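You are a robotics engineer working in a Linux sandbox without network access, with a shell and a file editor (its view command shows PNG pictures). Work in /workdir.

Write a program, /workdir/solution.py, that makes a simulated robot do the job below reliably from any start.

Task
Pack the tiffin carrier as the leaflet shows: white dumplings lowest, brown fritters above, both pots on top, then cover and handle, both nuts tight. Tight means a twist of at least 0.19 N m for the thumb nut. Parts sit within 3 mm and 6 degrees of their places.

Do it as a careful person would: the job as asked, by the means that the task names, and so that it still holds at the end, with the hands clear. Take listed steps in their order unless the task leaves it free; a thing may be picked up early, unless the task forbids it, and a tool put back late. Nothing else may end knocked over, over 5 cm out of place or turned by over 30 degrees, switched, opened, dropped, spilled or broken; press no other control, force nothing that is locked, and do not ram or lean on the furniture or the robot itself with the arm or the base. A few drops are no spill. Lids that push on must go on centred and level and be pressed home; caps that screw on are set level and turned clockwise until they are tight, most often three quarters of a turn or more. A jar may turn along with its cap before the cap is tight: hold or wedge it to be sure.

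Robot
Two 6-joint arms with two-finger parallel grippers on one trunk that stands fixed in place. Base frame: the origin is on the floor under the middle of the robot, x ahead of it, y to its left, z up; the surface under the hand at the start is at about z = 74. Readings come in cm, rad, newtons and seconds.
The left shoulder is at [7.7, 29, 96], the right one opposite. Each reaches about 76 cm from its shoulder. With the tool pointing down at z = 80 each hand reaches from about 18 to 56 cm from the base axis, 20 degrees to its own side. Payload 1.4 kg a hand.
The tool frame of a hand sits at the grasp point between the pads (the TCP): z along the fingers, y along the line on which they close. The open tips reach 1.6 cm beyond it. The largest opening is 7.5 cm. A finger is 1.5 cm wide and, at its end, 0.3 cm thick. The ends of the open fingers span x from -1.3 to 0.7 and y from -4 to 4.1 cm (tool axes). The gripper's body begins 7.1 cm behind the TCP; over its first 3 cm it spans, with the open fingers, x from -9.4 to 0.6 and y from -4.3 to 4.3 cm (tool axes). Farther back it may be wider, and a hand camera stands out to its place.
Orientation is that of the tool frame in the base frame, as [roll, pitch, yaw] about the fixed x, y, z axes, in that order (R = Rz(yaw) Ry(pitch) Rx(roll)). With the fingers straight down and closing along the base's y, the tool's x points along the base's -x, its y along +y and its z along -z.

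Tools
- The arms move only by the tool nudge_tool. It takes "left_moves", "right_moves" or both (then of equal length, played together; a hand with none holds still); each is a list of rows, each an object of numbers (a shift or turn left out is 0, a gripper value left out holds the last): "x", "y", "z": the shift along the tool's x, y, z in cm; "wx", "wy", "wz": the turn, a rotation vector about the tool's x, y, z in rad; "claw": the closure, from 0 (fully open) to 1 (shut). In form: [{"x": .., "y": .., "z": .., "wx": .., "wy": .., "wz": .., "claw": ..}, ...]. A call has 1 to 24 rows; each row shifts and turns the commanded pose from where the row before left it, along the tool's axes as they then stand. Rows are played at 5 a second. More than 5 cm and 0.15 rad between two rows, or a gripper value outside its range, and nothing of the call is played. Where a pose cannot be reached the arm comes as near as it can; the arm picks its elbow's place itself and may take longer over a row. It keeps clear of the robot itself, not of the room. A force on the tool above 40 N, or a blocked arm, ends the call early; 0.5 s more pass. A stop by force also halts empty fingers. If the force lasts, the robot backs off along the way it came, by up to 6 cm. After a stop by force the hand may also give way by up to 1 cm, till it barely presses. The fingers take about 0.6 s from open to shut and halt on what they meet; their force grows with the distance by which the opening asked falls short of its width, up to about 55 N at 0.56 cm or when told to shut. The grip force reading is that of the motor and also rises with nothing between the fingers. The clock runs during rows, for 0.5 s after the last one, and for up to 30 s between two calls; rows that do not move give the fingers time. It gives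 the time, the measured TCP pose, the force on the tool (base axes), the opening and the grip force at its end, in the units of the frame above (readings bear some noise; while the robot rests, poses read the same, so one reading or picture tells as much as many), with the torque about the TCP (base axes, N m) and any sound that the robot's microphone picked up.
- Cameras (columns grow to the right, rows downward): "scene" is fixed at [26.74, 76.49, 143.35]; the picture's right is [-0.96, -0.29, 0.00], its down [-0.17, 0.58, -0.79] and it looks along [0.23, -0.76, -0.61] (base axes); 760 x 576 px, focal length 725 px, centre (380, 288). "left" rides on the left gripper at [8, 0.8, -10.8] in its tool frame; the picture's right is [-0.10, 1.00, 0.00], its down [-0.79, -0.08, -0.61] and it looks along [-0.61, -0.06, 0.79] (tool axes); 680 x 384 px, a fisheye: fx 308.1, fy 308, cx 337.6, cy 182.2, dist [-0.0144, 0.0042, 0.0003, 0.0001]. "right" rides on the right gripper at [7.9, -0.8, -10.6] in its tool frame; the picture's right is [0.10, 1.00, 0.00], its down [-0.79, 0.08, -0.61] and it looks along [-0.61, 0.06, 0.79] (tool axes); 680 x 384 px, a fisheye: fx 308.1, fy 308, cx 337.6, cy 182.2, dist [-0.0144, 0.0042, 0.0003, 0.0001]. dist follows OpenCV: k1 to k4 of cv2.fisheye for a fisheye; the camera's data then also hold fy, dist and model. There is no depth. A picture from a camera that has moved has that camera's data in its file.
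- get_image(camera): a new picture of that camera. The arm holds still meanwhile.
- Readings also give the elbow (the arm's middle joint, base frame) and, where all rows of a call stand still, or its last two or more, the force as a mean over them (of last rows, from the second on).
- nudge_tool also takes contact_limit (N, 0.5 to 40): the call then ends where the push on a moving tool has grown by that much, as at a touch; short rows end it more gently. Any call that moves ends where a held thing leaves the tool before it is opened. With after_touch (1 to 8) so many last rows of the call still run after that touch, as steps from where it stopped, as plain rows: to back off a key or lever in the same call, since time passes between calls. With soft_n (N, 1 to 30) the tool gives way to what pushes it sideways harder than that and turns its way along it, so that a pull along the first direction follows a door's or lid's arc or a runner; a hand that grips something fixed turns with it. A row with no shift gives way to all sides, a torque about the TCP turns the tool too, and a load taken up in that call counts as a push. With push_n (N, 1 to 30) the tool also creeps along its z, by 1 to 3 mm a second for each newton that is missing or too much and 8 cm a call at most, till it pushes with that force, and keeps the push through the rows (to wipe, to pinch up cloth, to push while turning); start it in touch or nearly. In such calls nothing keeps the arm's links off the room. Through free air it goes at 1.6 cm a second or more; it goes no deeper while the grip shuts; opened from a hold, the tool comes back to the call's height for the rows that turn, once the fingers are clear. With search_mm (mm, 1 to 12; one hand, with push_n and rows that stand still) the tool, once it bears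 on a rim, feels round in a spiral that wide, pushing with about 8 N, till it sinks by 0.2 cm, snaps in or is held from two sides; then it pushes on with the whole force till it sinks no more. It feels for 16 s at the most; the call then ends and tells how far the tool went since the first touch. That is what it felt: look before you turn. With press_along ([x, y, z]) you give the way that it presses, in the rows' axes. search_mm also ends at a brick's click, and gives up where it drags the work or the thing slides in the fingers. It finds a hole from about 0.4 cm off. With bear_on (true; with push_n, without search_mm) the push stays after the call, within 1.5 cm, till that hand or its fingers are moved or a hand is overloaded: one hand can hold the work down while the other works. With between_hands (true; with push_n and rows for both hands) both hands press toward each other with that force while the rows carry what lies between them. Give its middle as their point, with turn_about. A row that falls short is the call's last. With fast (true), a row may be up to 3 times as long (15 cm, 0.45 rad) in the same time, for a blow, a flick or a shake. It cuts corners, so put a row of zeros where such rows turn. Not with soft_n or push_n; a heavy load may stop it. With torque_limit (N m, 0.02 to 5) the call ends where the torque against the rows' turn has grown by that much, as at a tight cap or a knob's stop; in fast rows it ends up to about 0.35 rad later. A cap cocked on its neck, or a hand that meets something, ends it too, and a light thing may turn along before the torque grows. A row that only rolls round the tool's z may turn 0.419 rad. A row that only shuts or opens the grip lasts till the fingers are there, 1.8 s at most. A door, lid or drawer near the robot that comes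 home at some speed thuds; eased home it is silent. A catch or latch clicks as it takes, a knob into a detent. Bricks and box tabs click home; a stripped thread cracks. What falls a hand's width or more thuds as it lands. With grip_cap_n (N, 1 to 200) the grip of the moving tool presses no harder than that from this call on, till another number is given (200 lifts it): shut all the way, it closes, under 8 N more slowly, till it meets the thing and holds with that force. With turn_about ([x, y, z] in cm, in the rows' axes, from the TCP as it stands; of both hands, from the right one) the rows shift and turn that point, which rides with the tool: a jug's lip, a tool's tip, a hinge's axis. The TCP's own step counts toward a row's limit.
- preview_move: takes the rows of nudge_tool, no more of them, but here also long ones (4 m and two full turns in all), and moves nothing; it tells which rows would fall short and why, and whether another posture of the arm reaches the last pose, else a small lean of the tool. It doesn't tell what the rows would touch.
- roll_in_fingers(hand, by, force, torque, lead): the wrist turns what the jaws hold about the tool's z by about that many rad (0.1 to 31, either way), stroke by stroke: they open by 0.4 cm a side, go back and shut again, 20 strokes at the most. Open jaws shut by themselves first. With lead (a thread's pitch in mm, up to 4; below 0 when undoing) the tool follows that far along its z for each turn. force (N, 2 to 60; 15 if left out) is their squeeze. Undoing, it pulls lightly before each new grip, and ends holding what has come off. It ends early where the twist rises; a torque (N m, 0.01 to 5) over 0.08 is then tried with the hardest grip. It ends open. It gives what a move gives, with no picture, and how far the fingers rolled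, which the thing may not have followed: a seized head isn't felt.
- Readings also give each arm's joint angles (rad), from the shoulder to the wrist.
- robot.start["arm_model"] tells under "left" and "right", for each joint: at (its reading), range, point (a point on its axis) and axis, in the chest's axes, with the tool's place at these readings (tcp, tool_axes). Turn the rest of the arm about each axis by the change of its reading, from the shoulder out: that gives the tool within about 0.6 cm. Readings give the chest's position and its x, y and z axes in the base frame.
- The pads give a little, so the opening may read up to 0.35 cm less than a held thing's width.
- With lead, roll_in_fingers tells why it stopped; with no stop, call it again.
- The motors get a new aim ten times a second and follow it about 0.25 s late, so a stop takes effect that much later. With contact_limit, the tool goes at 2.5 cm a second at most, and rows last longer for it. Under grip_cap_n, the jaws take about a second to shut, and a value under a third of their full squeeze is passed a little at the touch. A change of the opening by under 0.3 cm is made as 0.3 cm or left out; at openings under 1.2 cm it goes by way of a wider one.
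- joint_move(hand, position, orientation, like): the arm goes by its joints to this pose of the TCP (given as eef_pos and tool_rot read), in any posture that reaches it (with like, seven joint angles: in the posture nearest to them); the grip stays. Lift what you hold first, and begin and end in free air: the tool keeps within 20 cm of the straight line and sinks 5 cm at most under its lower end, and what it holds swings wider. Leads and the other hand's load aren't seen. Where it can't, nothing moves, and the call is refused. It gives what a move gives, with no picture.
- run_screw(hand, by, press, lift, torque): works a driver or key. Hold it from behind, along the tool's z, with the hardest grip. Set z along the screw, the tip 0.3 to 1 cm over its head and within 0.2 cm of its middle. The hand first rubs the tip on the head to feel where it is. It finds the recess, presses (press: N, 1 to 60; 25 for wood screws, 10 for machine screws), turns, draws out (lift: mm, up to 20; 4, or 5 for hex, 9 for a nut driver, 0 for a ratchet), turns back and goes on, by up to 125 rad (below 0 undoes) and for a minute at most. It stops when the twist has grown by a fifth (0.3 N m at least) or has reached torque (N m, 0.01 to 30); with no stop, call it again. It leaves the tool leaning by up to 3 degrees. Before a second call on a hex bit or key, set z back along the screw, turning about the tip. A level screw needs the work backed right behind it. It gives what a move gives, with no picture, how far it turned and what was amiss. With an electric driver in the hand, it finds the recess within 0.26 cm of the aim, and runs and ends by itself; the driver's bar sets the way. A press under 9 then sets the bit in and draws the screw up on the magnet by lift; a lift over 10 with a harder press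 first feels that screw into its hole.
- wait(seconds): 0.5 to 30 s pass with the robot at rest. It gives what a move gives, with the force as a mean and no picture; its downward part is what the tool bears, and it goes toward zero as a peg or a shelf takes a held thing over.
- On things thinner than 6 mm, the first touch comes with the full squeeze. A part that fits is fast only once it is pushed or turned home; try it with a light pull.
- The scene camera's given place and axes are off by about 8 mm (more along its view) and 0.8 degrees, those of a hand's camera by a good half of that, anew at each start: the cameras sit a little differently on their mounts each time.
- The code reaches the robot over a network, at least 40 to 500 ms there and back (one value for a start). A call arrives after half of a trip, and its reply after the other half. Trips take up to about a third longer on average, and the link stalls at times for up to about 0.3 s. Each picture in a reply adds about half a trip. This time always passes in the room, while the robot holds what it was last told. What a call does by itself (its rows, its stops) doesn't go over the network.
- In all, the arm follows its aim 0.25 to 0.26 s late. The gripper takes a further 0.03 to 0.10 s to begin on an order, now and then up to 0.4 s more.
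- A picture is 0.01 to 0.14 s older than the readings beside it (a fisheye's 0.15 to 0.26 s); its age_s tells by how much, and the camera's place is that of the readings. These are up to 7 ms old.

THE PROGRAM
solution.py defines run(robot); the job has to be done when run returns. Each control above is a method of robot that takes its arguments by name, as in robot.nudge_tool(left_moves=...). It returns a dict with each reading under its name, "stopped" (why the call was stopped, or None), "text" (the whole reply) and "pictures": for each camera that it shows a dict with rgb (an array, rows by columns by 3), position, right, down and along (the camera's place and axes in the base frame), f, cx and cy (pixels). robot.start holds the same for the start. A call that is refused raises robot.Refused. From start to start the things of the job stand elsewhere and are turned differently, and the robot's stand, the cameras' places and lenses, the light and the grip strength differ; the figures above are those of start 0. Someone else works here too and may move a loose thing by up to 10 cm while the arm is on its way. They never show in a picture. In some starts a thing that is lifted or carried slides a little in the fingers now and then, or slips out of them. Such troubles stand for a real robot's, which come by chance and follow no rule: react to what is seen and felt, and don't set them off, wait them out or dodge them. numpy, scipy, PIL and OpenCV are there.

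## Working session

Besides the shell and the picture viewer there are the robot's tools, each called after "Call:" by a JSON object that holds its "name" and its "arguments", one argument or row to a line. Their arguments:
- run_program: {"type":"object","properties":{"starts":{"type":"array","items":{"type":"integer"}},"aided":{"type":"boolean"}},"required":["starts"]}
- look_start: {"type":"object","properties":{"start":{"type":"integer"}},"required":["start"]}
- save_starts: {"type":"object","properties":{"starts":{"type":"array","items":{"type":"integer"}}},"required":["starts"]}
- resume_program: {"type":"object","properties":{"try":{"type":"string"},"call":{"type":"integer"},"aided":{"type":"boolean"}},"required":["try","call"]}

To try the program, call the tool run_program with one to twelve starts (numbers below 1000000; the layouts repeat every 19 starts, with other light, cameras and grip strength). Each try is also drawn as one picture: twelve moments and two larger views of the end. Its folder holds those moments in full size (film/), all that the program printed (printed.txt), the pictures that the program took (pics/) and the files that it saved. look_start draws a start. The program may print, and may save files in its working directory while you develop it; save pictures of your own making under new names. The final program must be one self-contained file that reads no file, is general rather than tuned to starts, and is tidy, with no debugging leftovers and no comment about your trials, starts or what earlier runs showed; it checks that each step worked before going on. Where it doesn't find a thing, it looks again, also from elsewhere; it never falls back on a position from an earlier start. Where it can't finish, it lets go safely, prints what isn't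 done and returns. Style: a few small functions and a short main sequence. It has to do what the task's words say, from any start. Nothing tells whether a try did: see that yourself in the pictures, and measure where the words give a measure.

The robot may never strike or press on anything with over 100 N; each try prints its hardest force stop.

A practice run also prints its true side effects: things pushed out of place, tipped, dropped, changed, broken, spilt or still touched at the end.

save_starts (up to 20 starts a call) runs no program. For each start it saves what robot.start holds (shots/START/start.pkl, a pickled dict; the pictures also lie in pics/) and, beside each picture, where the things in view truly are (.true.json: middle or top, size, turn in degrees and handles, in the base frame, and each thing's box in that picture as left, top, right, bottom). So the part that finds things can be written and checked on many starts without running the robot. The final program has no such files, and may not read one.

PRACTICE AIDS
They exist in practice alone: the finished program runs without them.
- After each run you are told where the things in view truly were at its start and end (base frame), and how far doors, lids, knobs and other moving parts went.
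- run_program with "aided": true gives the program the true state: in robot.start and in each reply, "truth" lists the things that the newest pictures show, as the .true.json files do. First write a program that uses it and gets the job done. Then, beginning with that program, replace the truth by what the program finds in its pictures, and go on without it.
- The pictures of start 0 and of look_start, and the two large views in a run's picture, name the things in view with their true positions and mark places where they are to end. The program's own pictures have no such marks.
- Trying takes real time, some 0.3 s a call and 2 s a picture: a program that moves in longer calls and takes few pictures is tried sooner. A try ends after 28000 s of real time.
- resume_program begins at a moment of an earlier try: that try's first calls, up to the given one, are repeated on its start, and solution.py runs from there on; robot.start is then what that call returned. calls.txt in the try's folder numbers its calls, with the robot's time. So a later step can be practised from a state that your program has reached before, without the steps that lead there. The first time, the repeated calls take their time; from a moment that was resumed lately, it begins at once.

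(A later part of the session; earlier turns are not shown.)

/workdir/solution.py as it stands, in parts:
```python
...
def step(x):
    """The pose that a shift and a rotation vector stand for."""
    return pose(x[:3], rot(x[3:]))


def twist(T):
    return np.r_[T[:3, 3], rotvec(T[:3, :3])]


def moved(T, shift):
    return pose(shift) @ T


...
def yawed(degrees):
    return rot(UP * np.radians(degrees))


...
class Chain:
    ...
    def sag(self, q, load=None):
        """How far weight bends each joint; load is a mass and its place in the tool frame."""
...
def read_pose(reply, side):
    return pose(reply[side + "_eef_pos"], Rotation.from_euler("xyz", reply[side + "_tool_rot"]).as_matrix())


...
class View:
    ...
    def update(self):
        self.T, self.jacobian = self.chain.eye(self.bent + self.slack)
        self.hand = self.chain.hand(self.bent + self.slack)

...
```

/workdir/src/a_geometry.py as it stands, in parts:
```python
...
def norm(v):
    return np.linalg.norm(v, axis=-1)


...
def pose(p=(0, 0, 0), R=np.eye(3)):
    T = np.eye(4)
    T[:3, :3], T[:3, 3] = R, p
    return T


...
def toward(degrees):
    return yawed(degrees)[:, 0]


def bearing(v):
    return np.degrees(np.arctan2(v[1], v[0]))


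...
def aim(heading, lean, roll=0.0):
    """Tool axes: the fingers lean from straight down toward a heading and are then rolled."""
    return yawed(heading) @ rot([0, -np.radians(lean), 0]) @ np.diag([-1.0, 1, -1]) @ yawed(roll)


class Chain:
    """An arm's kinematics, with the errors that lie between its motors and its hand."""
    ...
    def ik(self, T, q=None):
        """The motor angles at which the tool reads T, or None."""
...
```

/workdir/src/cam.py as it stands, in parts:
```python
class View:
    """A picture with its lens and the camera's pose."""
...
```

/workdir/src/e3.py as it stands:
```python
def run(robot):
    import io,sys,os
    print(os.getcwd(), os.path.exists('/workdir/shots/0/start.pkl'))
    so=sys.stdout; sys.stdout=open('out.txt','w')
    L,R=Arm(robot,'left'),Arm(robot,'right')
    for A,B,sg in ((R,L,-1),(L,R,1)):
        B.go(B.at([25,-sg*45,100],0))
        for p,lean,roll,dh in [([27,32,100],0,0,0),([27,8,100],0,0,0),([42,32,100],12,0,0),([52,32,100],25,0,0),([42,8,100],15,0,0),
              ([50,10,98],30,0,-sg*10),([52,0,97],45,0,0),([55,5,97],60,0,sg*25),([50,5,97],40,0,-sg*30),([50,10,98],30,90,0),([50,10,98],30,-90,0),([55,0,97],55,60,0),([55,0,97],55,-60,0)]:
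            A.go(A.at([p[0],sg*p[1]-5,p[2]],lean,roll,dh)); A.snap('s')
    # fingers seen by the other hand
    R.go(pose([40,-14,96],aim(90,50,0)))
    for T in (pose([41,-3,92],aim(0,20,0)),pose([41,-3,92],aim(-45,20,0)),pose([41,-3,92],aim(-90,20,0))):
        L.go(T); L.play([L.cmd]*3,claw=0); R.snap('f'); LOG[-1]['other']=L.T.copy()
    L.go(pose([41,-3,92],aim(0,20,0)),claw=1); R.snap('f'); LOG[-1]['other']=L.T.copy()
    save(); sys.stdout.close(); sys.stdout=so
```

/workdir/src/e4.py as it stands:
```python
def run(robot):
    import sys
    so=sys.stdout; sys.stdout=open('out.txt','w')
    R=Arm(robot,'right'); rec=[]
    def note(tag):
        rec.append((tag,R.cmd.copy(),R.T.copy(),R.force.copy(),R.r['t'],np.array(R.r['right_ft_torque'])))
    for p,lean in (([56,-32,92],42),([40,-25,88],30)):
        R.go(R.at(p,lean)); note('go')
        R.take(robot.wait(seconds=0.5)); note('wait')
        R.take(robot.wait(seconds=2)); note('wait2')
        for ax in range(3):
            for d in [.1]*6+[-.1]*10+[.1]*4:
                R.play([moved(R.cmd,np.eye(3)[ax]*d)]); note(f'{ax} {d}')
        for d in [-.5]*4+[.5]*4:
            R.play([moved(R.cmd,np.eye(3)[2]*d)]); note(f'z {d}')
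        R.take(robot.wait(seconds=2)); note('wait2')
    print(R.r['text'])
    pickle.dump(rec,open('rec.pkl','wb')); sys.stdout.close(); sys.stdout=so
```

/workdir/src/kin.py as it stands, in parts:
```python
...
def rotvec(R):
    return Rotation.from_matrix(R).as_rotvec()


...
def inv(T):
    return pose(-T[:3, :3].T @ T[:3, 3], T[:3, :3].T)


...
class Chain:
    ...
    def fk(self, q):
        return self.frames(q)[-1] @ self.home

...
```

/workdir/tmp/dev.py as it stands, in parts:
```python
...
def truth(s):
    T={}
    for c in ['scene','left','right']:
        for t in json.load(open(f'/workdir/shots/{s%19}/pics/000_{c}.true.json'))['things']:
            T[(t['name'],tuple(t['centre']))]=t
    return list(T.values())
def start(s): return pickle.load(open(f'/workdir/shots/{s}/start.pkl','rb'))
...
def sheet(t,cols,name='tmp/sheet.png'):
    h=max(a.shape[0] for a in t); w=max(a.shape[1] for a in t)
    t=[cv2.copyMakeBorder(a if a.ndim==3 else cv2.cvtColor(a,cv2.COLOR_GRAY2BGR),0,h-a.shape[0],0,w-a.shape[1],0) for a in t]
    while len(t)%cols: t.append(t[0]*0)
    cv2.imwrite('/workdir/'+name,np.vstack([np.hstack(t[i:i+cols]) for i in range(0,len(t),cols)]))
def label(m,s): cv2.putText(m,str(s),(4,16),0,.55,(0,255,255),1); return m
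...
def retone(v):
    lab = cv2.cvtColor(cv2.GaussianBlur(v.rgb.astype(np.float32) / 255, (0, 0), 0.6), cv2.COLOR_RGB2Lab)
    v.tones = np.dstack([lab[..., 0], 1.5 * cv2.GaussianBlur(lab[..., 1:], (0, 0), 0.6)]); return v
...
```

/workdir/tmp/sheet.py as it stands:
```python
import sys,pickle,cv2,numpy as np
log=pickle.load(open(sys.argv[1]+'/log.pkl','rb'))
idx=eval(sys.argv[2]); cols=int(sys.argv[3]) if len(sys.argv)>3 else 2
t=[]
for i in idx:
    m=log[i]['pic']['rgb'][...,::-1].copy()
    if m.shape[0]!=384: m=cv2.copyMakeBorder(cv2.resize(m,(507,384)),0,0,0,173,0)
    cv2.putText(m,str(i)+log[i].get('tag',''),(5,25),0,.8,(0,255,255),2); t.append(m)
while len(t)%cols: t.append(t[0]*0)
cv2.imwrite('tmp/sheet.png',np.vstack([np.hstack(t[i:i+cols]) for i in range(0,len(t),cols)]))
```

```bash
cd /workdir; cat runs/006_start0/out.txt; cat > tmp/t12.py <<'E'
exec(open('tmp/dev.py').read())
c=Chain(start(0),'right'); rec=pickle.load(open('runs/006_start0/rec.pkl','rb')); q=None
for tag,C,T,F,t,M in rec[:75]:
    q=c.ik(T,q); qc=c.ik(C,q)
    if tag=='go': q0=qc; p0=C[:3,3]
    print(f'{tag:7s}',C[:3,3]-p0,T[:3,3]-p0,'qc',np.degrees(qc-q0),'q',np.degrees(q-q0),F)
E
python tmp/t12.py
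```

```text
t: 135.8
left_eef_pos: [30.79, 12.73, 95.98]
left_tool_rot: [-3.133, 0.0, 3.14]
left_wrist_force: [-1.0, -0.4, -0.7]
left_mean force: [-0.08, 0.06, 0.06]
left_ft_torque: [-0.02, 0.04, 0.0]
left_gripper_width: 7.49
left_finger_force: 0.0
left_joint angles: [0.531, 0.255, 0.0, 1.618, 1.264, 1.564, 0.529]
left_elbow: [13.41, 25.61, 121.59]
right_eef_pos: [39.85, -25.03, 87.71]
right_tool_rot: [-3.136, 0.518, -2.995]
right_wrist_force: [-0.4, -0.4, -1.1]
right_mean force: [-0.33, -0.25, -1.22]
right_ft_torque: [-0.05, -0.04, 0.03]
right_gripper_width: 7.49
right_finger_force: 0.1
right_joint angles: [0.148, 0.065, 0.0, 2.224, 0.335, 1.576, 0.0]
right_elbow: [9.69, -29.48, 122.3]
chest position: [-0.0, 0.01, 96.0]
chest axes: [[1.0, 0.0, 0.0], [0.0, 1.0, 0.0], [0.0, 0.0, 1.0]]
go      [0. 0. 0.] [-0.29  0.06  0.22] qc [0. 0. 0. 0. 0. 0.] q [ 0.04 -0.75  0.56  0.19 -0.07 -0.04] [-9.2  1.7 -1. ]
wait    [0. 0. 0.] [-0.29  0.07  0.24] qc [-0. -0.  0. -0. -0. -0.] q [ 0.1  -0.83  0.69  0.03  0.1   0.01] [-2.4  0.9  0. ]
wait2   [0. 0. 0.] [-0.29  0.06  0.24] qc [-0. -0.  0. -0. -0. -0.] q [ 0.09 -0.83  0.69  0.03  0.09 -0.  ] [-1.9  1.4  0. ]
0 0.1   [0.1 0.  0. ] [-0.24  0.09 -0.05] qc [ 0.    0.21 -0.31  0.1   0.    0.  ] q [ 0.12 -0.3   0.4   0.19  0.07 -0.02] [-3.3  0.2  0.5]
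0 0.1   [0.2 0.  0. ] [-0.05  0.05 -0.04] qc [ 0.01  0.42 -0.62  0.2   0.01  0.01] q [ 0.08 -0.05  0.13 -0.02  0.09 -0.  ] [-1.9  1.  -2.2]
0 0.1   [0.3 0.  0. ] [ 0.17  0.08 -0.06] qc [ 0.02  0.63 -0.93  0.3   0.01  0.01] q [ 0.14  0.39 -0.43  0.04  0.12  0.03] [-2.5  0.4 -0.4]
0 0.1   [0.4 0.  0. ] [0.31 0.19 0.03] qc [ 0.02  0.84 -1.24  0.39  0.01  0.02] q [ 0.27  0.55 -0.82  0.16  0.14  0.05] [-11.1   1.8  -1. ]
0 0.1   [0.5 0.  0. ] [0.36 0.04 0.13] qc [ 0.03  1.05 -1.55  0.49  0.02  0.02] q [ 0.09  0.57 -1.05  0.32  0.09  0.  ] [-1.6  0.7 -1. ]
0 0.1   [0.6 0.  0. ] [0.57 0.01 0.09] qc [ 0.03  1.27 -1.86  0.6   0.02  0.02] q [ 0.06  0.97 -1.48  0.23  0.07 -0.02] [-2.6  0.6 -1.3]
0 -0.1  [0.5 0.  0. ] [0.54 0.04 0.1 ] qc [ 0.03  1.05 -1.55  0.5   0.02  0.02] q [ 0.1   0.97 -1.57  0.43  0.1   0.01] [-0.8 -0.6 -0.7]
0 -0.1  [0.4 0.  0. ] [0.53 0.03 0.1 ] qc [ 0.02  0.84 -1.24  0.4   0.01  0.02] q [ 0.09  0.95 -1.54  0.42  0.09 -0.  ] [0.1 0.8 0.5]
0 -0.1  [0.3 0.  0. ] [ 0.38  0.01 -0.08] qc [ 0.02  0.63 -0.93  0.3   0.01  0.01] q [ 0.05  0.92 -1.23  0.42  0.07 -0.03] [ 4.8 -0.2  1.4]
0 -0.1  [0.2 0.  0. ] [ 0.17  0.04 -0.27] qc [ 0.01  0.42 -0.62  0.2   0.01  0.01] q [ 0.08  0.78 -0.71  0.34  0.09 -0.01] [2.2 0.5 0.1]
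0 -0.1  [0.1 0.  0. ] [ 0.09  0.07 -0.25] qc [ 0.01  0.21 -0.31  0.1   0.    0.  ] q [ 0.12  0.59 -0.49  0.3   0.11  0.02] [2.  0.8 0.9]
0 -0.1  [0. 0. 0.] [ 0.01  0.09 -0.23] qc [ 0. -0. -0.  0.  0. -0.] q [ 0.14  0.41 -0.27  0.26  0.13  0.04] [ 2.8 -0.1  1.2]
0 -0.1  [-0.1  0.   0. ] [-0.11  0.08 -0.23] qc [-0.   -0.21  0.3  -0.09 -0.   -0.  ] q [ 0.12  0.23 -0.07  0.36  0.11  0.02] [2.5 0.4 0.2]
0 -0.1  [-0.2  0.   0. ] [-0.24  0.07 -0.26] qc [-0.01 -0.42  0.61 -0.18 -0.01 -0.01] q [0.1  0.01 0.29 0.27 0.1  0.01] [ 1.7 -0.1 -0.5]
0 -0.1  [-0.3  0.   0. ] [-0.38  0.03 -0.31] qc [-0.02 -0.63  0.91 -0.28 -0.01 -0.01] q [ 0.04 -0.24  0.78  0.04  0.06 -0.04] [-4.7  1.3 -0.7]
0 -0.1  [-0.4  0.   0. ] [-0.4   0.07 -0.3 ] qc [-0.02 -0.84  1.21 -0.37 -0.01 -0.02] q [ 0.09 -0.29  0.83  0.04  0.09  0.  ] [ 3.2  0.4 -0.2]
0 0.1   [-0.3  0.   0. ] [-0.4   0.06 -0.32] qc [-0.02 -0.63  0.91 -0.28 -0.01 -0.01] q [ 0.08 -0.28  0.86 -0.    0.08 -0.01] [ 1.8  0.7 -0.1]
0 0.1   [-0.2  0.   0. ] [-0.4   0.05 -0.33] qc [-0.01 -0.42  0.61 -0.18 -0.01 -0.01] q [ 0.07 -0.27  0.87 -0.02  0.07 -0.02] [1.1 0.8 0.4]
0 0.1   [-0.1  0.   0. ] [-0.38  0.02 -0.33] qc [-0.01 -0.21  0.3  -0.09 -0.   -0.  ] q [ 0.03 -0.23  0.81 -0.    0.05 -0.05] [-2.4 -0.1 -0.5]
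0 0.1   [0. 0. 0.] [-0.25  0.07 -0.18] qc [-0. -0. -0.  0.  0. -0.] q [ 0.1  -0.24  0.61 -0.09  0.1   0.01] [-1.7  0.  -0.2]
1 0.1   [0.  0.1 0. ] [-0.25  0.07 -0.18] qc [ 0.14 -0.01  0.01  0.    0.09  0.1 ] q [ 0.1  -0.24  0.61 -0.09  0.1   0.01] [-2.2  0.4 -0.3]
1 0.1   [0.  0.2 0. ] [-0.16  0.16 -0.08] qc [ 0.27 -0.02  0.02 -0.    0.18  0.2 ] q [ 0.21 -0.19  0.37 -0.    0.09  0.  ] [-2.4 -0.1 -0.6]
1 0.1   [0.  0.3 0. ] [-0.16  0.25 -0.09] qc [ 0.41 -0.02  0.03 -0.    0.27  0.3 ] q [ 0.33 -0.19  0.39 -0.03  0.17  0.09] [-2.4 -0.4 -0.9]
1 0.1   [0.  0.4 0. ] [-0.14  0.34 -0.1 ] qc [ 0.54 -0.03  0.04 -0.01  0.36  0.4 ] q [ 0.45 -0.15  0.35 -0.03  0.26  0.18] [-7.5  0.1 -1.5]
1 0.1   [0.  0.5 0. ] [-0.06  0.39  0.02] qc [ 0.68 -0.04  0.05 -0.01  0.45  0.5 ] q [ 0.53 -0.24  0.35 -0.23  0.31  0.24] [-2.4  0.1 -0.1]
1 0.1   [0.  0.6 0. ] [-0.05  0.43  0.03] qc [ 0.82 -0.04  0.05 -0.01  0.55  0.61] q [ 0.57 -0.19  0.23 -0.09  0.3   0.23] [-1.5 -0.5 -0.8]
1 -0.1  [0.  0.5 0. ] [-0.05  0.39  0.04] qc [ 0.68 -0.04  0.05 -0.01  0.45  0.5 ] q [ 0.47 -0.19  0.21 -0.07  0.12  0.15] [ 1.6 -0.3  0.2]
1 -0.1  [0.  0.4 0. ] [-0.03  0.36  0.01] qc [ 0.54 -0.03  0.04 -0.01  0.36  0.4 ] q [ 0.44 -0.17  0.27 -0.22  0.12  0.17] [-4.   0.1 -0.7]
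1 -0.1  [0.  0.3 0. ] [-0.03  0.31  0.07] qc [ 0.41 -0.02  0.03 -0.    0.27  0.3 ] q [ 0.42 -0.2   0.18 -0.09  0.23  0.16] [-1.4 -0.4 -0.3]
1 -0.1  [0.  0.2 0. ] [-0.03  0.28  0.06] qc [ 0.27 -0.02  0.02 -0.    0.18  0.2 ] q [ 0.4  -0.19  0.19 -0.11  0.3   0.23] [-1.3 -0.3 -0.7]
1 -0.1  [0.  0.1 0. ] [-0.02  0.2   0.04] qc [ 0.14 -0.01  0.01  0.    0.09  0.1 ] q [ 0.24 -0.15  0.18 -0.14  0.08  0.11] [-2.   0.4 -0.7]
1 -0.1  [0. 0. 0.] [-0.02  0.07  0.06] qc [ 0.    0.   -0.01  0.01  0.    0.  ] q [ 0.08 -0.15  0.14 -0.1   0.01  0.03] [-1.7  0.1  0.2]
1 -0.1  [ 0.  -0.1  0. ] [-0.05 -0.02  0.05] qc [-0.14  0.01 -0.02  0.01 -0.09 -0.1 ] q [ 0.02 -0.2   0.23 -0.14  0.16  0.08] [-1.2 -0.3  0.5]
1 -0.1  [ 0.  -0.2  0. ] [-0.03 -0.18  0.07] qc [-0.27  0.02 -0.03  0.01 -0.18 -0.2 ] q [-0.19 -0.16  0.12 -0.07  0.01 -0.08] [0.1 0.2 0.7]
1 -0.1  [ 0.  -0.3  0. ] [-0.03 -0.23  0.1 ] qc [-0.41  0.03 -0.05  0.02 -0.27 -0.3 ] q [-0.26 -0.17  0.07 -0.01 -0.03 -0.13] [-2.5  0.2 -2.2]
1 -0.1  [ 0.  -0.4  0. ] [-0.04 -0.31  0.12] qc [-0.54  0.04 -0.06  0.02 -0.36 -0.4 ] q [-0.37 -0.2   0.06  0.03 -0.1  -0.22] [-0.4 -0.1 -0.1]
1 0.1   [ 0.  -0.3  0. ] [-0.03 -0.25  0.04] qc [-0.41  0.03 -0.05  0.02 -0.27 -0.3 ] q [-0.24 -0.14  0.16 -0.13  0.1  -0.12] [-4.   0.9 -1.7]
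1 0.1   [ 0.  -0.2  0. ] [-0.03 -0.23  0.05] qc [-0.27  0.02 -0.03  0.01 -0.18 -0.2 ] q [-0.26 -0.14  0.14 -0.11 -0.03 -0.13] [ 0.2  0.  -0.5]
1 0.1   [ 0.  -0.1  0. ] [-0.03 -0.08  0.04] qc [-0.14  0.01 -0.02  0.01 -0.09 -0.1 ] q [-0.05 -0.15  0.18 -0.14  0.11 -0.1 ] [-6.4 -0.4 -1.5]
1 0.1   [0. 0. 0.] [-0.02 -0.13  0.08] qc [ 0.    0.   -0.01  0.01  0.    0.  ] q [-0.1  -0.15  0.08 -0.05  0.11 -0.1 ] [ 0.4 -0.9  1.2]
2 0.1   [0.  0.  0.1] [-0.02 -0.09  0.09] qc [ 0.   -0.06 -0.15  0.21  0.    0.  ] q [-0.05 -0.16  0.07 -0.03  0.15 -0.06] [-2.5  0.2 -0.3]
2 0.1   [0.  0.  0.2] [-0.01 -0.09  0.1 ] qc [ 0.   -0.12 -0.3   0.42  0.    0.  ] q [-0.05 -0.14  0.03  0.    0.15 -0.06] [-2.6  0.1  0.5]
2 0.1   [0.  0.  0.3] [-0.01 -0.12  0.16] qc [ 0.   -0.18 -0.45  0.63  0.    0.  ] q [-0.13 -0.18 -0.06  0.13 -0.02 -0.12] [-0.6  0.1 -0.7]
2 0.1   [0.  0.  0.4] [-0.04 -0.05  0.16] qc [ 0.   -0.24 -0.6   0.84  0.    0.  ] q [-0.01 -0.1  -0.29  0.51  0.14 -0.07] [-7.6 -1.  -1.9]
2 0.1   [0.  0.  0.5] [-0.01 -0.07  0.31] qc [ 0.   -0.3  -0.75  1.05  0.    0.  ] q [-0.03 -0.2  -0.44  0.65  0.12 -0.09] [-1.   0.1 -2.1]
2 0.1   [0.  0.  0.6] [-0.08 -0.07  0.3 ] qc [ 0.   -0.36 -0.9   1.26 -0.   -0.  ] q [-0.03 -0.2  -0.55  0.98  0.12 -0.09] [-0.1 -0.8 -0.6]
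2 -0.1  [0.  0.  0.5] [-0.06 -0.1   0.32] qc [ 0.   -0.3  -0.75  1.05  0.   -0.  ] q [-0.05 -0.17 -0.64  1.04  0.19 -0.02] [ 0.2 -0.9 -0.5]
2 -0.1  [0.  0.  0.4] [-0.05 -0.18  0.3 ] qc [ 0.   -0.24 -0.6   0.84 -0.    0.  ] q [-0.21 -0.13 -0.65  1.01 -0.03 -0.14] [ 1.3 -0.3  1.6]
2 -0.1  [0.  0.  0.3] [-0.06 -0.1   0.32] qc [ 0.   -0.18 -0.45  0.63  0.    0.  ] q [-0.05 -0.24 -0.48  0.83  0.19 -0.02] [4.6 0.  0.3]
2 -0.1  [0.  0.  0.2] [-0.04 -0.07  0.29] qc [ 0.   -0.12 -0.3   0.42  0.    0.  ] q [-0.01 -0.18 -0.49  0.79  0.21  0.01] [0.9 0.4 0.6]
2 -0.1  [0.  0.  0.1] [-0.09 -0.06  0.17] qc [ 0.   -0.06 -0.15  0.21  0.    0.  ] q [-0.   -0.21 -0.16  0.49  0.22  0.02] [2.  0.  0.7]
2 -0.1  [0. 0. 0.] [-0.02 -0.13  0.18] qc [ 0.   -0.   -0.    0.01  0.    0.  ] q [-0.14 -0.14 -0.23  0.37  0.02 -0.08] [-0.1  0.2  0.9]
2 -0.1  [ 0.   0.  -0.1] [-0.04 -0.12  0.16] qc [ 0.    0.06  0.14 -0.2   0.    0.  ] q [-0.08 -0.17 -0.14  0.31  0.17 -0.04] [1.4 0.6 1.3]
2 -0.1  [ 0.   0.  -0.2] [-0.06 -0.02  0.02] qc [ 0.    0.13  0.29 -0.41  0.    0.  ] q [ 0.03 -0.14  0.14 -0.01  0.17 -0.04] [-7.  -0.4 -1.3]
2 -0.1  [ 0.   0.  -0.3] [-0.06 -0.08 -0.01] qc [ 0.    0.19  0.43 -0.62  0.    0.  ] q [-0.03 -0.18  0.34 -0.27  0.2  -0.  ] [ 0.7 -1.   1.2]
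2 -0.1  [ 0.   0.  -0.4] [-0.14 -0.14 -0.19] qc [ 0.    0.25  0.57 -0.83  0.    0.  ] q [-0.17 -0.16  0.68 -0.52 -0.04 -0.15] [ 0.4 -1.   1. ]
2 0.1   [ 0.   0.  -0.3] [-0.14 -0.1  -0.21] qc [ 0.    0.19  0.43 -0.62  0.    0.  ] q [-0.07 -0.15  0.71 -0.56  0.14 -0.08] [-0.9  0.3  0.8]
2 0.1   [ 0.   0.  -0.2] [-0.14 -0.13 -0.2 ] qc [ 0.    0.13  0.29 -0.41  0.    0.  ] q [-0.15 -0.15  0.69 -0.54 -0.03 -0.14] [-1.2 -1.  -0.1]
2 0.1   [ 0.   0.  -0.1] [-0.11 -0.15 -0.15] qc [ 0.    0.06  0.14 -0.2   0.    0.  ] q [-0.18 -0.12  0.53 -0.4  -0.05 -0.16] [-1.9  0.3  0.9]
2 0.1   [0. 0. 0.] [-0.06 -0.1   0.03] qc [ 0.    0.   -0.01  0.01  0.    0.  ] q [-0.07 -0.21  0.28 -0.19  0.09 -0.12] [-1.6  0.6 -0.6]
z -0.5  [ 0.   0.  -0.5] [ 0.07 -0.11  0.  ] qc [ 0.    0.32  0.71 -1.03  0.    0.  ] q [-0.06 -0.09  0.34 -0.65  0.18 -0.03] [ 0.4 -0.4  1.7]
z -0.5  [ 0.  0. -1.] [-0.02 -0.05 -0.58] qc [ 0.    0.66  1.42 -2.07  0.    0.  ] q [-0.    0.27  1.04 -1.42  0.14 -0.07] [ 0.8 -1.1  1.1]
z -0.5  [ 0.   0.  -1.5] [-0.05 -0.11 -1.06] qc [ 0.    1.01  2.09 -3.1   0.    0.  ] q [-0.12  0.51  1.87 -2.55 -0.01 -0.12] [ 0.3 -0.9  0.8]
z -0.5  [ 0.  0. -2.] [ 0.01 -0.08 -1.62] qc [ 0.    1.39  2.74 -4.13  0.    0.  ] q [-0.04  1.04  2.44 -3.64  0.12 -0.1 ] [-4.2  0.1  1.2]
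z 0.5   [ 0.   0.  -1.5] [-0.08 -0.02 -1.57] qc [ 0.    1.02  2.08 -3.1   0.    0.  ] q [ 0.03  0.91  2.41 -3.32  0.17 -0.04] [-1.7  0.2 -1.5]
z 0.5   [ 0.  0. -1.] [-0.01 -0.06 -1.23] qc [ 0.    0.66  1.41 -2.07  0.    0.  ] q [-0.02  0.87  1.59 -2.34  0.13 -0.08] [-2.  -0.3 -1.2]
z 0.5   [ 0.   0.  -0.5] [-0.11 -0.08 -1.1 ] qc [ 0.    0.32  0.71 -1.03  0.    0.  ] q [-0.07  0.82  1.14 -1.44  0.06 -0.04] [ 0.2 -0.6 -1.9]
z 0.5   [0. 0. 0.] [-0.05 -0.04 -0.48] qc [ 0. -0.  0.  0. -0. -0.] q [ 0.01  0.46  0.26 -0.31  0.15 -0.06] [-0.6 -0.4 -1.1]
wait2   [0. 0. 0.] [-0.04 -0.05 -0.48] qc [ 0. -0.  0.  0. -0.  0.] q [-0.05  0.48  0.22 -0.3  -0.   -0.11] [-0.3  0.5 -1.5]
go      [0. 0. 0.] [ 0.2   0.02 -0.19] qc [0. 0. 0. 0. 0. 0.] q [ 0.11  0.77 -0.42 -0.14  0.32  0.21] [4.2 1.1 0.5]
wait    [0. 0. 0.] [ 0.18  0.03 -0.17] qc [-0.  0. -0.  0. -0. -0.] q [ 0.07  0.71 -0.41 -0.09  0.19  0.17] [2.2 0.2 0.8]
wait2   [0. 0. 0.] [ 0.17  0.03 -0.17] qc [-0.  0. -0.  0. -0. -0.] q [ 0.08  0.69 -0.39 -0.09  0.19  0.17] [ 2.1 -0.4  0. ]
```

```bash
cd /workdir; cat > tmp/t13.py <<'E'
exec(open('tmp/dev.py').read())
c=Chain(start(0),'right'); L=Chain(start(0),'left')
def minlean(c,p,h,roll=0,lo=0):
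    for lean in range(lo,80,2):
        if c.ik(pose(p,aim(h,lean,roll))) is not None: return lean
for s in range(19):
    C=[t for t in truth(s) if t['name']=='tiffin carrier']
    if not C: print(s,'none'); continue
    C=C[0]; p=np.array(C['centre']); y=C['yaw']+180
    out=[]
    for rel in (28,35,45,55):
        g=p+7*toward(y+rel); out.append([minlean(c,[g[0],g[1],z],y+rel-90) for z in (92.6,78.5)])
    print(s,p[:2],y,'d',norm(p[:2]-c.base[:2]).round(1),'head',bearing(p-c.base).round(),out,'knob',minlean(c,[p[0],p[1],93.3],bearing(p-c.base)))
E
python tmp/t13.py; python tmp/sheet.py runs/005_start0 "[26,27,28,29]" 2
```

```text
0 [ 65.3 -10.2] 97.0 d 62.5 head 18.0 [[38, 30], [36, 28], [36, 26], [36, 26]] knob 42
1 [ 63.5 -18.2] 107.0 d 58.7 head 12.0 [[26, 16], [26, 14], [26, 12], [26, 10]] knob 34
2 [51.5  3.7] 91.0 d 56.6 head 37.0 [[32, 22], [30, 20], [26, 18], [24, 16]] knob 28
3 [ 51.1 -13.9] 88.0 d 47.9 head 20.0 [[8, 0], [6, 0], [4, 0], [2, 0]] knob 10
4 [ 51.9 -15.1] 97.0 d 48.3 head 18.0 [[6, 0], [4, 0], [2, 0], [0, 0]] knob 10
5 [ 57.  -10.7] 90.0 d 54.5 head 21.0 [[22, 14], [20, 12], [18, 8], [16, 6]] knob 24
6 [65.  -6.9] 96.0 d 63.4 head 21.0 [[40, 32], [40, 32], [38, 30], [38, 28]] knob 44
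7 [ 52.  -12.8] 88.0 d 49.1 head 20.0 [[10, 2], [10, 0], [6, 0], [4, 0]] knob 12
8 [ 66.6 -10.8] 93.0 d 63.6 head 18.0 [[40, 34], [40, 32], [38, 30], [38, 28]] knob 44
9 [ 58.5 -13.5] 80.0 d 55.0 head 17.0 [[26, 16], [24, 14], [22, 12], [18, 8]] knob 26
10 [61.5 -9.4] 85.0 d 59.2 head 20.0 [[34, 26], [32, 24], [30, 22], [28, 18]] knob 34
11 [ 65.3 -15.4] 91.0 d 61.1 head 14.0 [[34, 26], [34, 26], [32, 24], [32, 22]] knob 38
12 [ 65. -13.] 93.0 d 61.4 head 16.0 [[36, 28], [34, 26], [34, 24], [34, 22]] knob 40
13 [54.5 -7.7] 90.0 d 53.4 head 25.0 [[22, 12], [20, 10], [16, 8], [14, 4]] knob 22
14 [ 53.2 -12.1] 85.0 d 50.5 head 21.0 [[14, 6], [12, 4], [10, 0], [8, 0]] knob 16
15 [ 53.3 -11.2] 75.0 d 50.9 head 22.0 [[20, 10], [18, 8], [14, 4], [12, 2]] knob 16
16 [57.4 -8.2] 95.0 d 55.8 head 23.0 [[24, 16], [22, 14], [20, 12], [18, 8]] knob 28
17 [58.3 -1.8] 93.0 d 59.4 head 28.0 [[34, 26], [32, 24], [30, 22], [28, 20]] knob 34
18 [54.4 -7.6] 79.0 d 53.3 head 25.0 [[24, 16], [22, 14], [20, 10], [16, 8]] knob 22
```

View /workdir/tmp/sheet.png

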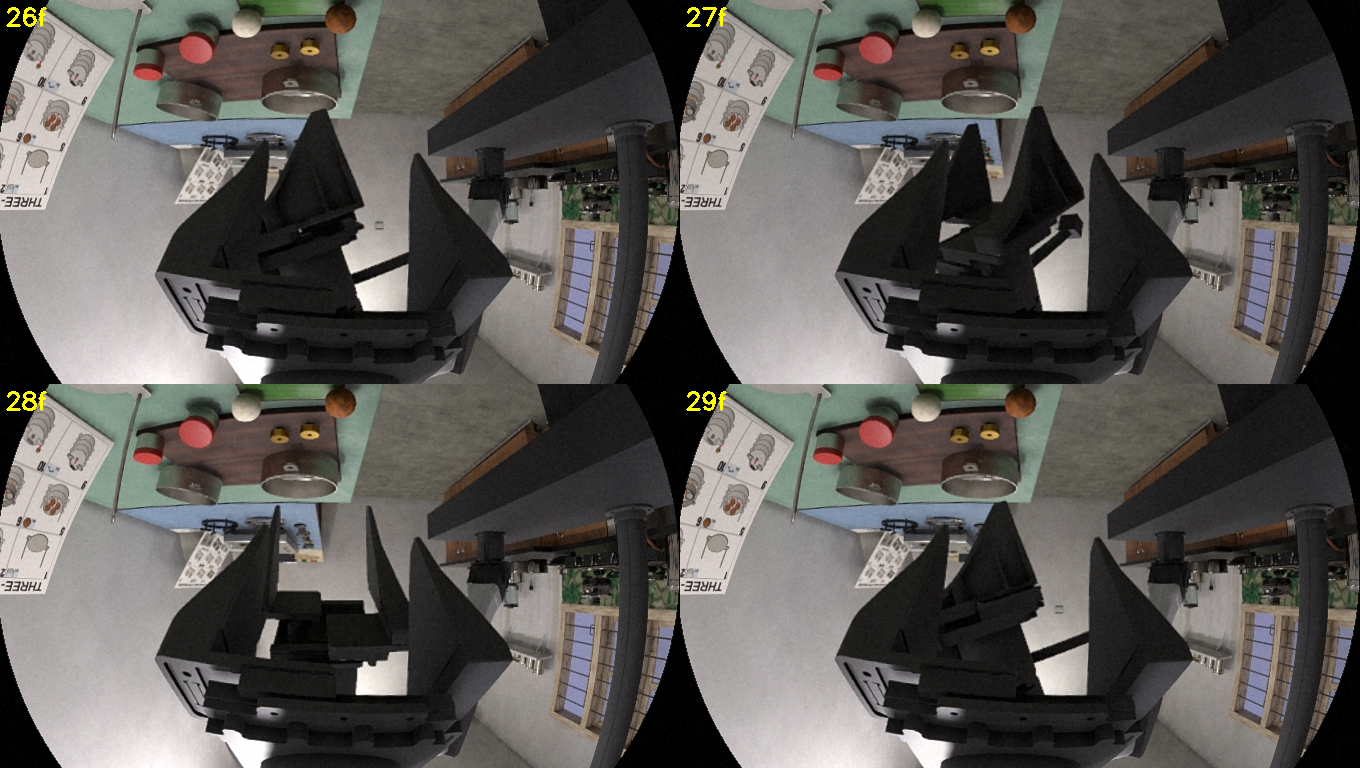

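```bash
cd /workdir; mkdir -p old; mv src/kin.py src/cam.py src/e1.py src/e2.py src/e3.py src/e4.py src/exp_base.py old/; cat > src/d_arm.py <<'E'


# ---------------------------------------------------------------- moving an arm

class Trouble(Exception):
    """A step did not work; it may be tried again."""


def between(A, B, share):
    D = twist(inv(A) @ B)
    return A @ step(D * share)


class Arm:
    """An arm that is moved by the true pose of its grasp point."""

    def __init__(self, robot, side):
        self.robot, self.side, self.chain = robot, side, Chain(robot.start, side)
        self.swing, self.load = self.chain.at[0], None
        self.take(robot.start)

    def take(self, reply):
        self.read = read_pose(reply, self.side)
        angles = np.array(reply[self.side + "_joint angles"])[Chain.JOINTS]
        q = self.chain.ik(self.read, angles)
        self.q = angles if q is None else q
        self.swing = np.clip(self.swing, self.q[0] - Chain.PLAY, self.q[0] + Chain.PLAY)
        self.width, self.stopped = reply[self.side + "_gripper_width"], reply.get("stopped")
        self.reply = reply

    @property
    def bent(self):
        return np.r_[self.swing, (self.q + self.chain.sag(self.q, self.load))[1:]]

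    @property
    def hand(self):
        return self.chain.hand(self.bent)

    def heading(self, p):
        return bearing(p - self.chain.base)

    def at(self, p, lean, turn=0, roll=0):
        return pose(p, aim(self.heading(p) + turn, lean, roll))

    def motors(self, T, near=None):
        q = self.chain.motors(T, self.load, near)
        if q is None:
            raise Trouble(f"the {self.side} arm does not reach {T[:3, 3].round(1)}")
        return q

    def send(self, rows, **options):
        for k in range(0, len(rows), 24):
            self.take(self.robot.nudge_tool(**{self.side + "_moves": rows[k:k + 24]}, **options))
            if self.stopped:
                return False
        return True

    def play(self, poses, **options):
        """Moves through poses as the motors read them, from where the tool now is."""
        return self.send([dict(zip(("x", "y", "z", "wx", "wy", "wz"), twist(inv(A) @ B).tolist()))
                          for A, B in zip([self.read] + poses, poses)], **options)

    def sweep(self, q, pace):
        """Poses on the way to motor angles q, eased in and out."""
        for n in range(1, 200):
            shares = np.linspace(0, 1, n + 1)
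            shares = 0.4 * shares + 0.3 * (1 - np.cos(np.pi * shares))
            poses = [self.chain.fk(self.q + s * (q - self.q)) for s in shares]
            steps = np.array([twist(inv(A) @ B) for A, B in zip(poses, poses[1:])])
            if norm(steps[:, :3]).max() < pace and norm(steps[:, 3:]).max() < 0.14:
                return poses[1:]

    def go(self, T, pace=4.5, **options):
        return self.play(self.sweep(self.motors(T), pace), **options)

    def line(self, T, pace=1.5, **options):
        """Moves straight to T."""
        now = self.hand
        goal = self.chain.fk(self.motors(T, self.q)) @ inv(self.chain.fk(self.motors(now, self.q))) @ self.read
        way = twist(inv(self.read) @ goal)
        n = int(max(norm(way[:3]) / pace, norm(way[3:]) / 0.1)) + 1
        return self.play([between(self.read, goal, k / n) for k in range(1, n + 1)], **options)

    def settle(self, T, within=0.08, tries=5):
        """Works off what friction leaves between the hand and T."""
        for _ in range(tries):
            miss = twist(inv(self.hand) @ T)
            if max(norm(miss[:3]), 10 * norm(miss[3:])) < within:
                break
            self.line(T)

    def open(self, width):
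        self.send([{"claw": float(np.clip(1 - width / 7.5, 0, 1))}])

    def shut(self, force):
        self.send([{"claw": 1.0}], grip_cap_n=force)

    def look(self):
        picture = self.robot.get_image(camera=self.side)["pictures"][self.side]
        return View(picture, self.chain, self.bent, self.width)
E
cat > src/z_exp.py <<'E'

import pickle, sys, os, time
np.set_printoptions(precision=2,suppress=True,linewidth=160)
LOG=[]
class Spy:
    def __init__(s,robot): s.r=robot; s.start=robot.start; s.Refused=robot.Refused; s.truth={}; s.n=0; s.note(robot.start)
    def note(s,r):
        s.last=r.get('truth') or []
    def __getattr__(s,k):
        def f(**kw):
            r=getattr(s.r,k)(**kw); s.n+=1; s.note(r)
            if r.get('stopped'): print('   STOP',s.n,r['stopped'])
            for l in r.get('text','').split('\n'):
                if l and not l.startswith(('t:','left_','right_','chest')) and k!='get_image': print('   ',s.n,l[:300])
            return r
        return f
def setup(robot,s=0):
    sys.stdout=open('out.txt','w')
    spy=Spy(robot); now=robot.start
    spy.start=pickle.load(open(f'/workdir/shots/{s}/start.pkl','rb'))
    L,R=Arm(spy,'left'),Arm(spy,'right')
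    E=pickle.load(open(f'/workdir/tmp/err{s}.pkl','rb'))
    for A in (L,R):
        A.chain.errors=E[A.side]; A.chain.tip=np.array([.03,.05,-.2])
        A.take(now if 'left_eef_pos' in now else robot.wait(seconds=.5))
    return spy,L,R
def snap(A,tag='',show=()):
    v=A.look(); v.tones=None; v.tag=tag; v.truth=A.robot.last; v.side=A.side; LOG.append(v)
    print('snap',len(LOG)-1,'call',A.robot.n,tag,A.side,A.hand[:3,3],'w',A.width,[(t['name'],t['centre'],t['yaw'],t['tilt']) for t in v.truth if any(k in t['name'] for k in show)])
    return v
def state(A,tag='',T=None):
    r=A.reply; s=A.side
    print(A.robot.n,tag,'at',A.hand[:3,3],'' if T is None else ('miss',(A.hand[:3,3]-T[:3,3]).round(2).tolist(),np.degrees(rotvec(A.hand[:3,:3]@T[:3,:3].T)).round(1).tolist()),'F',r[s+'_wrist_force'],'M',r[s+'_ft_torque'],'w',A.width,r[s+'_finger_force'])
def finish():
    pickle.dump([v.__dict__|{'chain':v.chain.__dict__} for v in LOG],open('views.pkl','wb')); sys.stdout.close(); sys.stdout=sys.__stdout__
def run(robot):
    so=sys.stdout
    try: main(*setup(robot,START))
    except Exception:
        import traceback; traceback.print_exc(file=sys.stdout)
    finish(); sys.stdout=so
START=0
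E
cat > tmp/mk.py <<'E'
exec(open('tmp/dev.py').read())
ch=pickle.load(open('tmp/cal0.pkl','rb'))[0]
pickle.dump({k:c.errors for k,c in ch.items()},open('tmp/err0.pkl','wb')); print({k:c.errors for k,c in ch.items()})
E
python tmp/mk.py
cat >> tmp/dev.py <<'E'
def views(run):
    out=[]; chains={}
    for d in pickle.load(open(run+'/views.pkl','rb')):
        v=View.__new__(View); v.__dict__.update(d)
        if v.side not in chains: c=chains[v.side]=Chain.__new__(Chain); c.__dict__.update(d['chain'])
        v.chain=chains[v.side]; out.append(retone(v))
    return out
def bgr(v,g=0.8): return np.ascontiguousarray((255*(v.rgb[...,::-1]/255.)**g).astype(np.uint8))
E
cat > tmp/vs.py <<'E'
exec(open('tmp/dev.py').read())
V=views(sys.argv[1]); idx=eval(sys.argv[2]); cols=int(sys.argv[3]) if len(sys.argv)>3 else 2
sheet([label(np.ascontiguousarray(bgr(V[i])[::-1,::-1]),f'{i} {V[i].tag}') for i in idx],cols)
E
cat > tmp/x5.py <<'E'
def main(robot,L,R):
    L.go(L.at([25,25,100],0))
    c=np.array([67.1,-50.5,75.2]); lug=49; rel=38; lean=42
    tier=pose(c,yawed(lug))
    G=pose(6.88*toward(rel)+[0,0,4.6-.5],aim(rel-90,lean))
    T=tier@G; pre=moved(T@pose([0,0,-3]),[0,0,4])
    R.open(3); R.go(moved(pre,[-6,0,6])); snap(R,'far',['two']); R.go(pre); R.settle(pre); snap(R,'pre',['two'])
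    R.line(moved(T,[0,0,2.5])); R.settle(moved(T,[0,0,2.5])); R.line(T,contact_limit=10); state(R,'down',T); R.settle(T); state(R,'settled',T); snap(R,'at',['two'])
    R.shut(200); state(R,'shut',T); snap(R,'shut',['two'])
    print(robot.wait(seconds=1)['right_mean force'])
    U=moved(T,[-3,0,6]); R.line(U); state(R,'up',U); snap(R,'up',['two']); print(robot.wait(seconds=1)['right_mean force'])
    U=moved(T,[-10,0,14]); R.line(U); state(R,'up',U); snap(R,'up',['two']); print(robot.wait(seconds=1)['right_mean force'])
    H=pose([65.3,-10.2,91.1-3.6+1.0],yawed(97))@G
    R.go(moved(H,[-3,-1,2]),pace=3); state(R,'near'); snap(R,'near',['two','tiffin'])
    R.line(H); R.settle(H); state(R,'hover',H); snap(R,'hover',['two','tiffin'])
    for p,lean,turn in (([46,16,102],25,-20),([52,16,100],30,-35)):
        L.go(L.at(p,lean,turn)); snap(L,'watch',['two','tiffin'])
E
cat src/[a-y]_*.py src/z_exp.py tmp/x5.py > solution.py
```

```text
{'left': array([-0.  ,  0.01, -0.01,  0.  , -0.01, -0.04,  0.38, -0.07,  0.45,  0.53,  0.28, -0.8 ,  0.  ,  0.  ,  0.  ]), 'right': array([-0.  ,  0.  , -0.  ,  0.05,  0.01,  0.02,  1.6 ,  0.18,  0.13, -0.08,  0.15, -1.33, -0.01, -0.  , -0.  ])}
```

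Call:
{"name": "run_program", "arguments": {
  "starts": [0],
  "aided": true
}}

```text
start 0: the program ran to its end; ended at 49 s after 46 calls; force stops 0; side effects: carrier tier is still touched; picture: runs/007_start0/film.png
truly, at the start (base frame, cm): tiffin carrier middle [65.3, -10.2, 82.5], turned -83.0 degrees; four-well tier middle [70.2, 28.3, 77.4], turned -128.0 degrees; rice dumpling middle [50.7, 2.0, 76.4], turned 171.0 degrees; rice dumpling middle [48.7, -6.4, 76.4], turned -90.0 degrees; rice dumpling middle [51.7, -13.1, 76.4], turned 3.0 degrees; rice dumpling middle [48.7, -19.2, 76.4], turned -90.0 degrees; four-well tier middle [46.2, 24.5, 77.5], turned -86.0 degrees; unniyappam fritter middle [39.7, 1.5, 76.4], turned 55.0 degrees; unniyappam fritter middle [42.3, -6.4, 76.4], turned -90.0 degrees; unniyappam fritter middle [42.3, -12.8, 76.4], turned -90.0 degrees; unniyappam fritter middle [39.7, -18.2, 76.4], turned 85.0 degrees; two-well tier middle [67.1, -50.5, 77.5], turned -131.0 degrees; chutney pot middle [68.8, 9.4, 77.0], turned -74.0 degrees; chutney pot middle [58.3, 5.4, 76.5], turned -28.0 degrees; carrier cover middle [42.8, -45.3, 76.4], turned 105.0 degrees; carrying handle middle [60.1, -30.3, 78.0], turned 0.0 degrees
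truly, at the end (base frame, cm): tiffin carrier middle [67.0, -4.3, 82.5], turned -52.0 degrees; four-well tier middle [70.2, 28.3, 77.4], turned -128.0 degrees; rice dumpling middle [50.7, 2.0, 76.4], turned 171.0 degrees; rice dumpling middle [48.7, -6.4, 76.4], turned -90.0 degrees; rice dumpling middle [51.7, -13.1, 76.4], turned 3.0 degrees; rice dumpling middle [48.7, -19.2, 76.4], turned -90.0 degrees; four-well tier middle [46.2, 24.5, 77.5], turned -86.0 degrees; unniyappam fritter middle [39.7, 1.5, 76.4], turned 55.0 degrees; unniyappam fritter middle [42.3, -6.4, 76.4], turned -90.0 degrees; unniyappam fritter middle [42.3, -12.8, 76.4], turned -90.0 degrees; unniyappam fritter middle [39.7, -18.2, 76.4], turned 85.0 degrees; two-well tier middle [65.1, -9.0, 90.6], turned -78.0 degrees; chutney pot middle [68.8, 9.4, 77.0], turned -74.0 degrees; chutney pot middle [58.3, 5.4, 76.5], turned -28.0 degrees; carrier cover middle [42.8, -45.3, 76.4], turned 105.0 degrees; carrying handle middle [60.1, -30.3, 78.0], turned 0.0 degrees
```

```bash
cd /workdir; cat runs/007_start0/out.txt; python tmp/vs.py runs/007_start0 "[1,3,4,6,7,8]" 2
```

```text
    1 left joints allow a turn about the tool's z of: [2.269, -2.094]
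    2 right joints allow a turn about the tool's z of: [1.745, -2.443]
    3 right joints allow a turn about the tool's z of: [2.269, -1.745]
snap 0 call 4 far right [ 59.29 -43.25  91.75] w 3.04 [('two-well tier', [67.1, -50.5, 77.5], -131.0, 0)]
    5 right joints allow a turn about the tool's z of: [2.269, -1.92]
    6 right joints allow a turn about the tool's z of: [2.269, -1.92]
    7 right joints allow a turn about the tool's z of: [2.269, -1.92]
    8 right joints allow a turn about the tool's z of: [2.269, -1.92]
    9 right joints allow a turn about the tool's z of: [2.269, -1.92]
    10 right joints allow a turn about the tool's z of: [2.269, -1.92]
snap 1 call 11 pre right [ 65.4  -43.57  85.54] w 3.04 [('two-well tier', [67.1, -50.5, 77.5], -131.0, 0)]
    12 right joints allow a turn about the tool's z of: [2.269, -1.92]
    13 right joints allow a turn about the tool's z of: [2.269, -1.92]
    14 right joints allow a turn about the tool's z of: [2.269, -1.92]
    15 right joints allow a turn about the tool's z of: [2.269, -1.92]
    16 right joints allow a turn about the tool's z of: [2.269, -1.92]
    17 right joints allow a turn about the tool's z of: [2.269, -1.92]
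   STOP 18 stopped in row 2 (right hand): the force on the tool changed by as much as was asked; the commanded pose now lies on the row's line, as far along as the tool got
    18 right joints allow a turn about the tool's z of: [2.269, -1.92]
    18 stopped in row 2 (right hand): the force on the tool changed by as much as was asked; the commanded pose now lies on the row's line, as far along as the tool got
18 down at [ 67.4  -43.52  80.26] ('miss', [-0.06, 0.11, 0.96], [0.0, -0.0, 0.1]) F [0.7, -0.2, -1.1] M [-0.01, 0.0, -0.01] w 3.04 0.0
    19 right joints allow a turn about the tool's z of: [2.269, -1.92]
    20 right joints allow a turn about the tool's z of: [2.269, -1.92]
    21 right joints allow a turn about the tool's z of: [2.269, -1.92]
    22 right joints allow a turn about the tool's z of: [2.269, -1.92]
    23 right joints allow a turn about the tool's z of: [2.269, -1.92]
23 settled at [ 67.4  -43.6   79.22] ('miss', [-0.06, 0.03, -0.08], [0.1, 0.3, 0.1]) F [-6.1, 1.3, 0.0] M [-0.04, -0.04, -0.01] w 3.04 0.1
snap 2 call 24 at right [ 67.4  -43.6   79.22] w 3.04 [('two-well tier', [67.1, -50.5, 77.5], -131.0, 0)]
    25 right joints allow a turn about the tool's z of: [2.269, -1.92]
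25 shut at [ 67.45 -43.65  79.31] ('miss', [-0.01, -0.02, 0.01], [0.0, 0.0, -0.1]) F [-0.6, 0.4, 0.7] M [-0.03, 0.07, -0.09] w 0.19 55.1
snap 3 call 26 shut right [ 67.45 -43.65  79.31] w 0.19 [('two-well tier', [67.6, -50.5, 77.5], -127.0, 0)]
[0.25, -0.01, 0.53]
    28 right joints allow a turn about the tool's z of: [2.269, -1.92]
28 up at [ 63.94 -43.07  83.63] ('miss', [-0.52, 0.56, -1.67], [1.1, 2.4, -0.0]) F [5.7, -2.6, -2.6] M [0.08, -0.08, -0.02] w 0.19 54.5
snap 4 call 29 up right [ 63.94 -43.07  83.63] w 0.19 [('two-well tier', [63.9, -49.8, 81.5], -127.0, 2)]
[3.36, -0.73, -2.04]
    31 right joints allow a turn about the tool's z of: [2.269, -1.745]
31 up at [ 57.16 -43.57  93.18] ('miss', [-0.3, 0.06, -0.12], [0.7, 0.5, -0.3]) F [3.2, 0.2, -2.1] M [0.12, -0.11, -0.04] w 0.19 55.2
snap 5 call 32 up right [ 57.16 -43.57  93.18] w 0.19 [('two-well tier', [57.1, -50.3, 91.0], -127.0, 1)]
[1.98, -0.37, -1.79]
    34 right joints allow a turn about the tool's z of: [2.443, -1.571]
34 near at [56.69 -7.82 93.67]  F [-3.4, -2.5, -2.0] M [0.01, 0.01, -0.25] w 0.19 55.3
snap 6 call 35 near right [56.69 -7.82 93.67] w 0.19 [('tiffin carrier', [65.7, -2.7, 82.5], -72.0, 0), ('two-well tier', [61.4, -12.6, 91.9], -81.0, 4)]
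    36 right joints allow a turn about the tool's z of: [2.443, -1.745]
    37 right joints allow a turn about the tool's z of: [2.443, -1.745]
    38 right joints allow a turn about the tool's z of: [2.443, -1.745]
    39 right joints allow a turn about the tool's z of: [2.443, -1.745]
    40 right joints allow a turn about the tool's z of: [2.443, -1.745]
    41 right joints allow a turn about the tool's z of: [2.443, -1.745]
41 hover at [60.32 -5.   92.65] ('miss', [-0.11, 0.34, 0.05], [0.5, -0.3, 0.4]) F [12.8, 6.0, 1.0] M [0.03, 0.2, 0.12] w 0.19 55.0
snap 7 call 42 hover right [60.32 -5.   92.65] w 0.19 [('tiffin carrier', [67.0, -4.3, 82.6], -52.0, 0), ('two-well tier', [65.1, -9.0, 90.6], -78.0, 1)]
    43 left joints allow a turn about the tool's z of: [1.745, -2.443]
snap 8 call 44 watch left [ 45.78  16.53 102.06] w 7.49 [('tiffin carrier', [67.0, -4.3, 82.5], -52.0, 0), ('two-well tier', [65.1, -9.0, 90.6], -78.0, 1)]
    45 left joints allow a turn about the tool's z of: [1.396, -2.618]
snap 9 call 46 watch left [ 51.93  15.6  100.04] w 7.49 [('tiffin carrier', [67.0, -4.3, 82.5], -52.0, 0), ('two-well tier', [65.1, -9.0, 90.6], -78.0, 1)]
```

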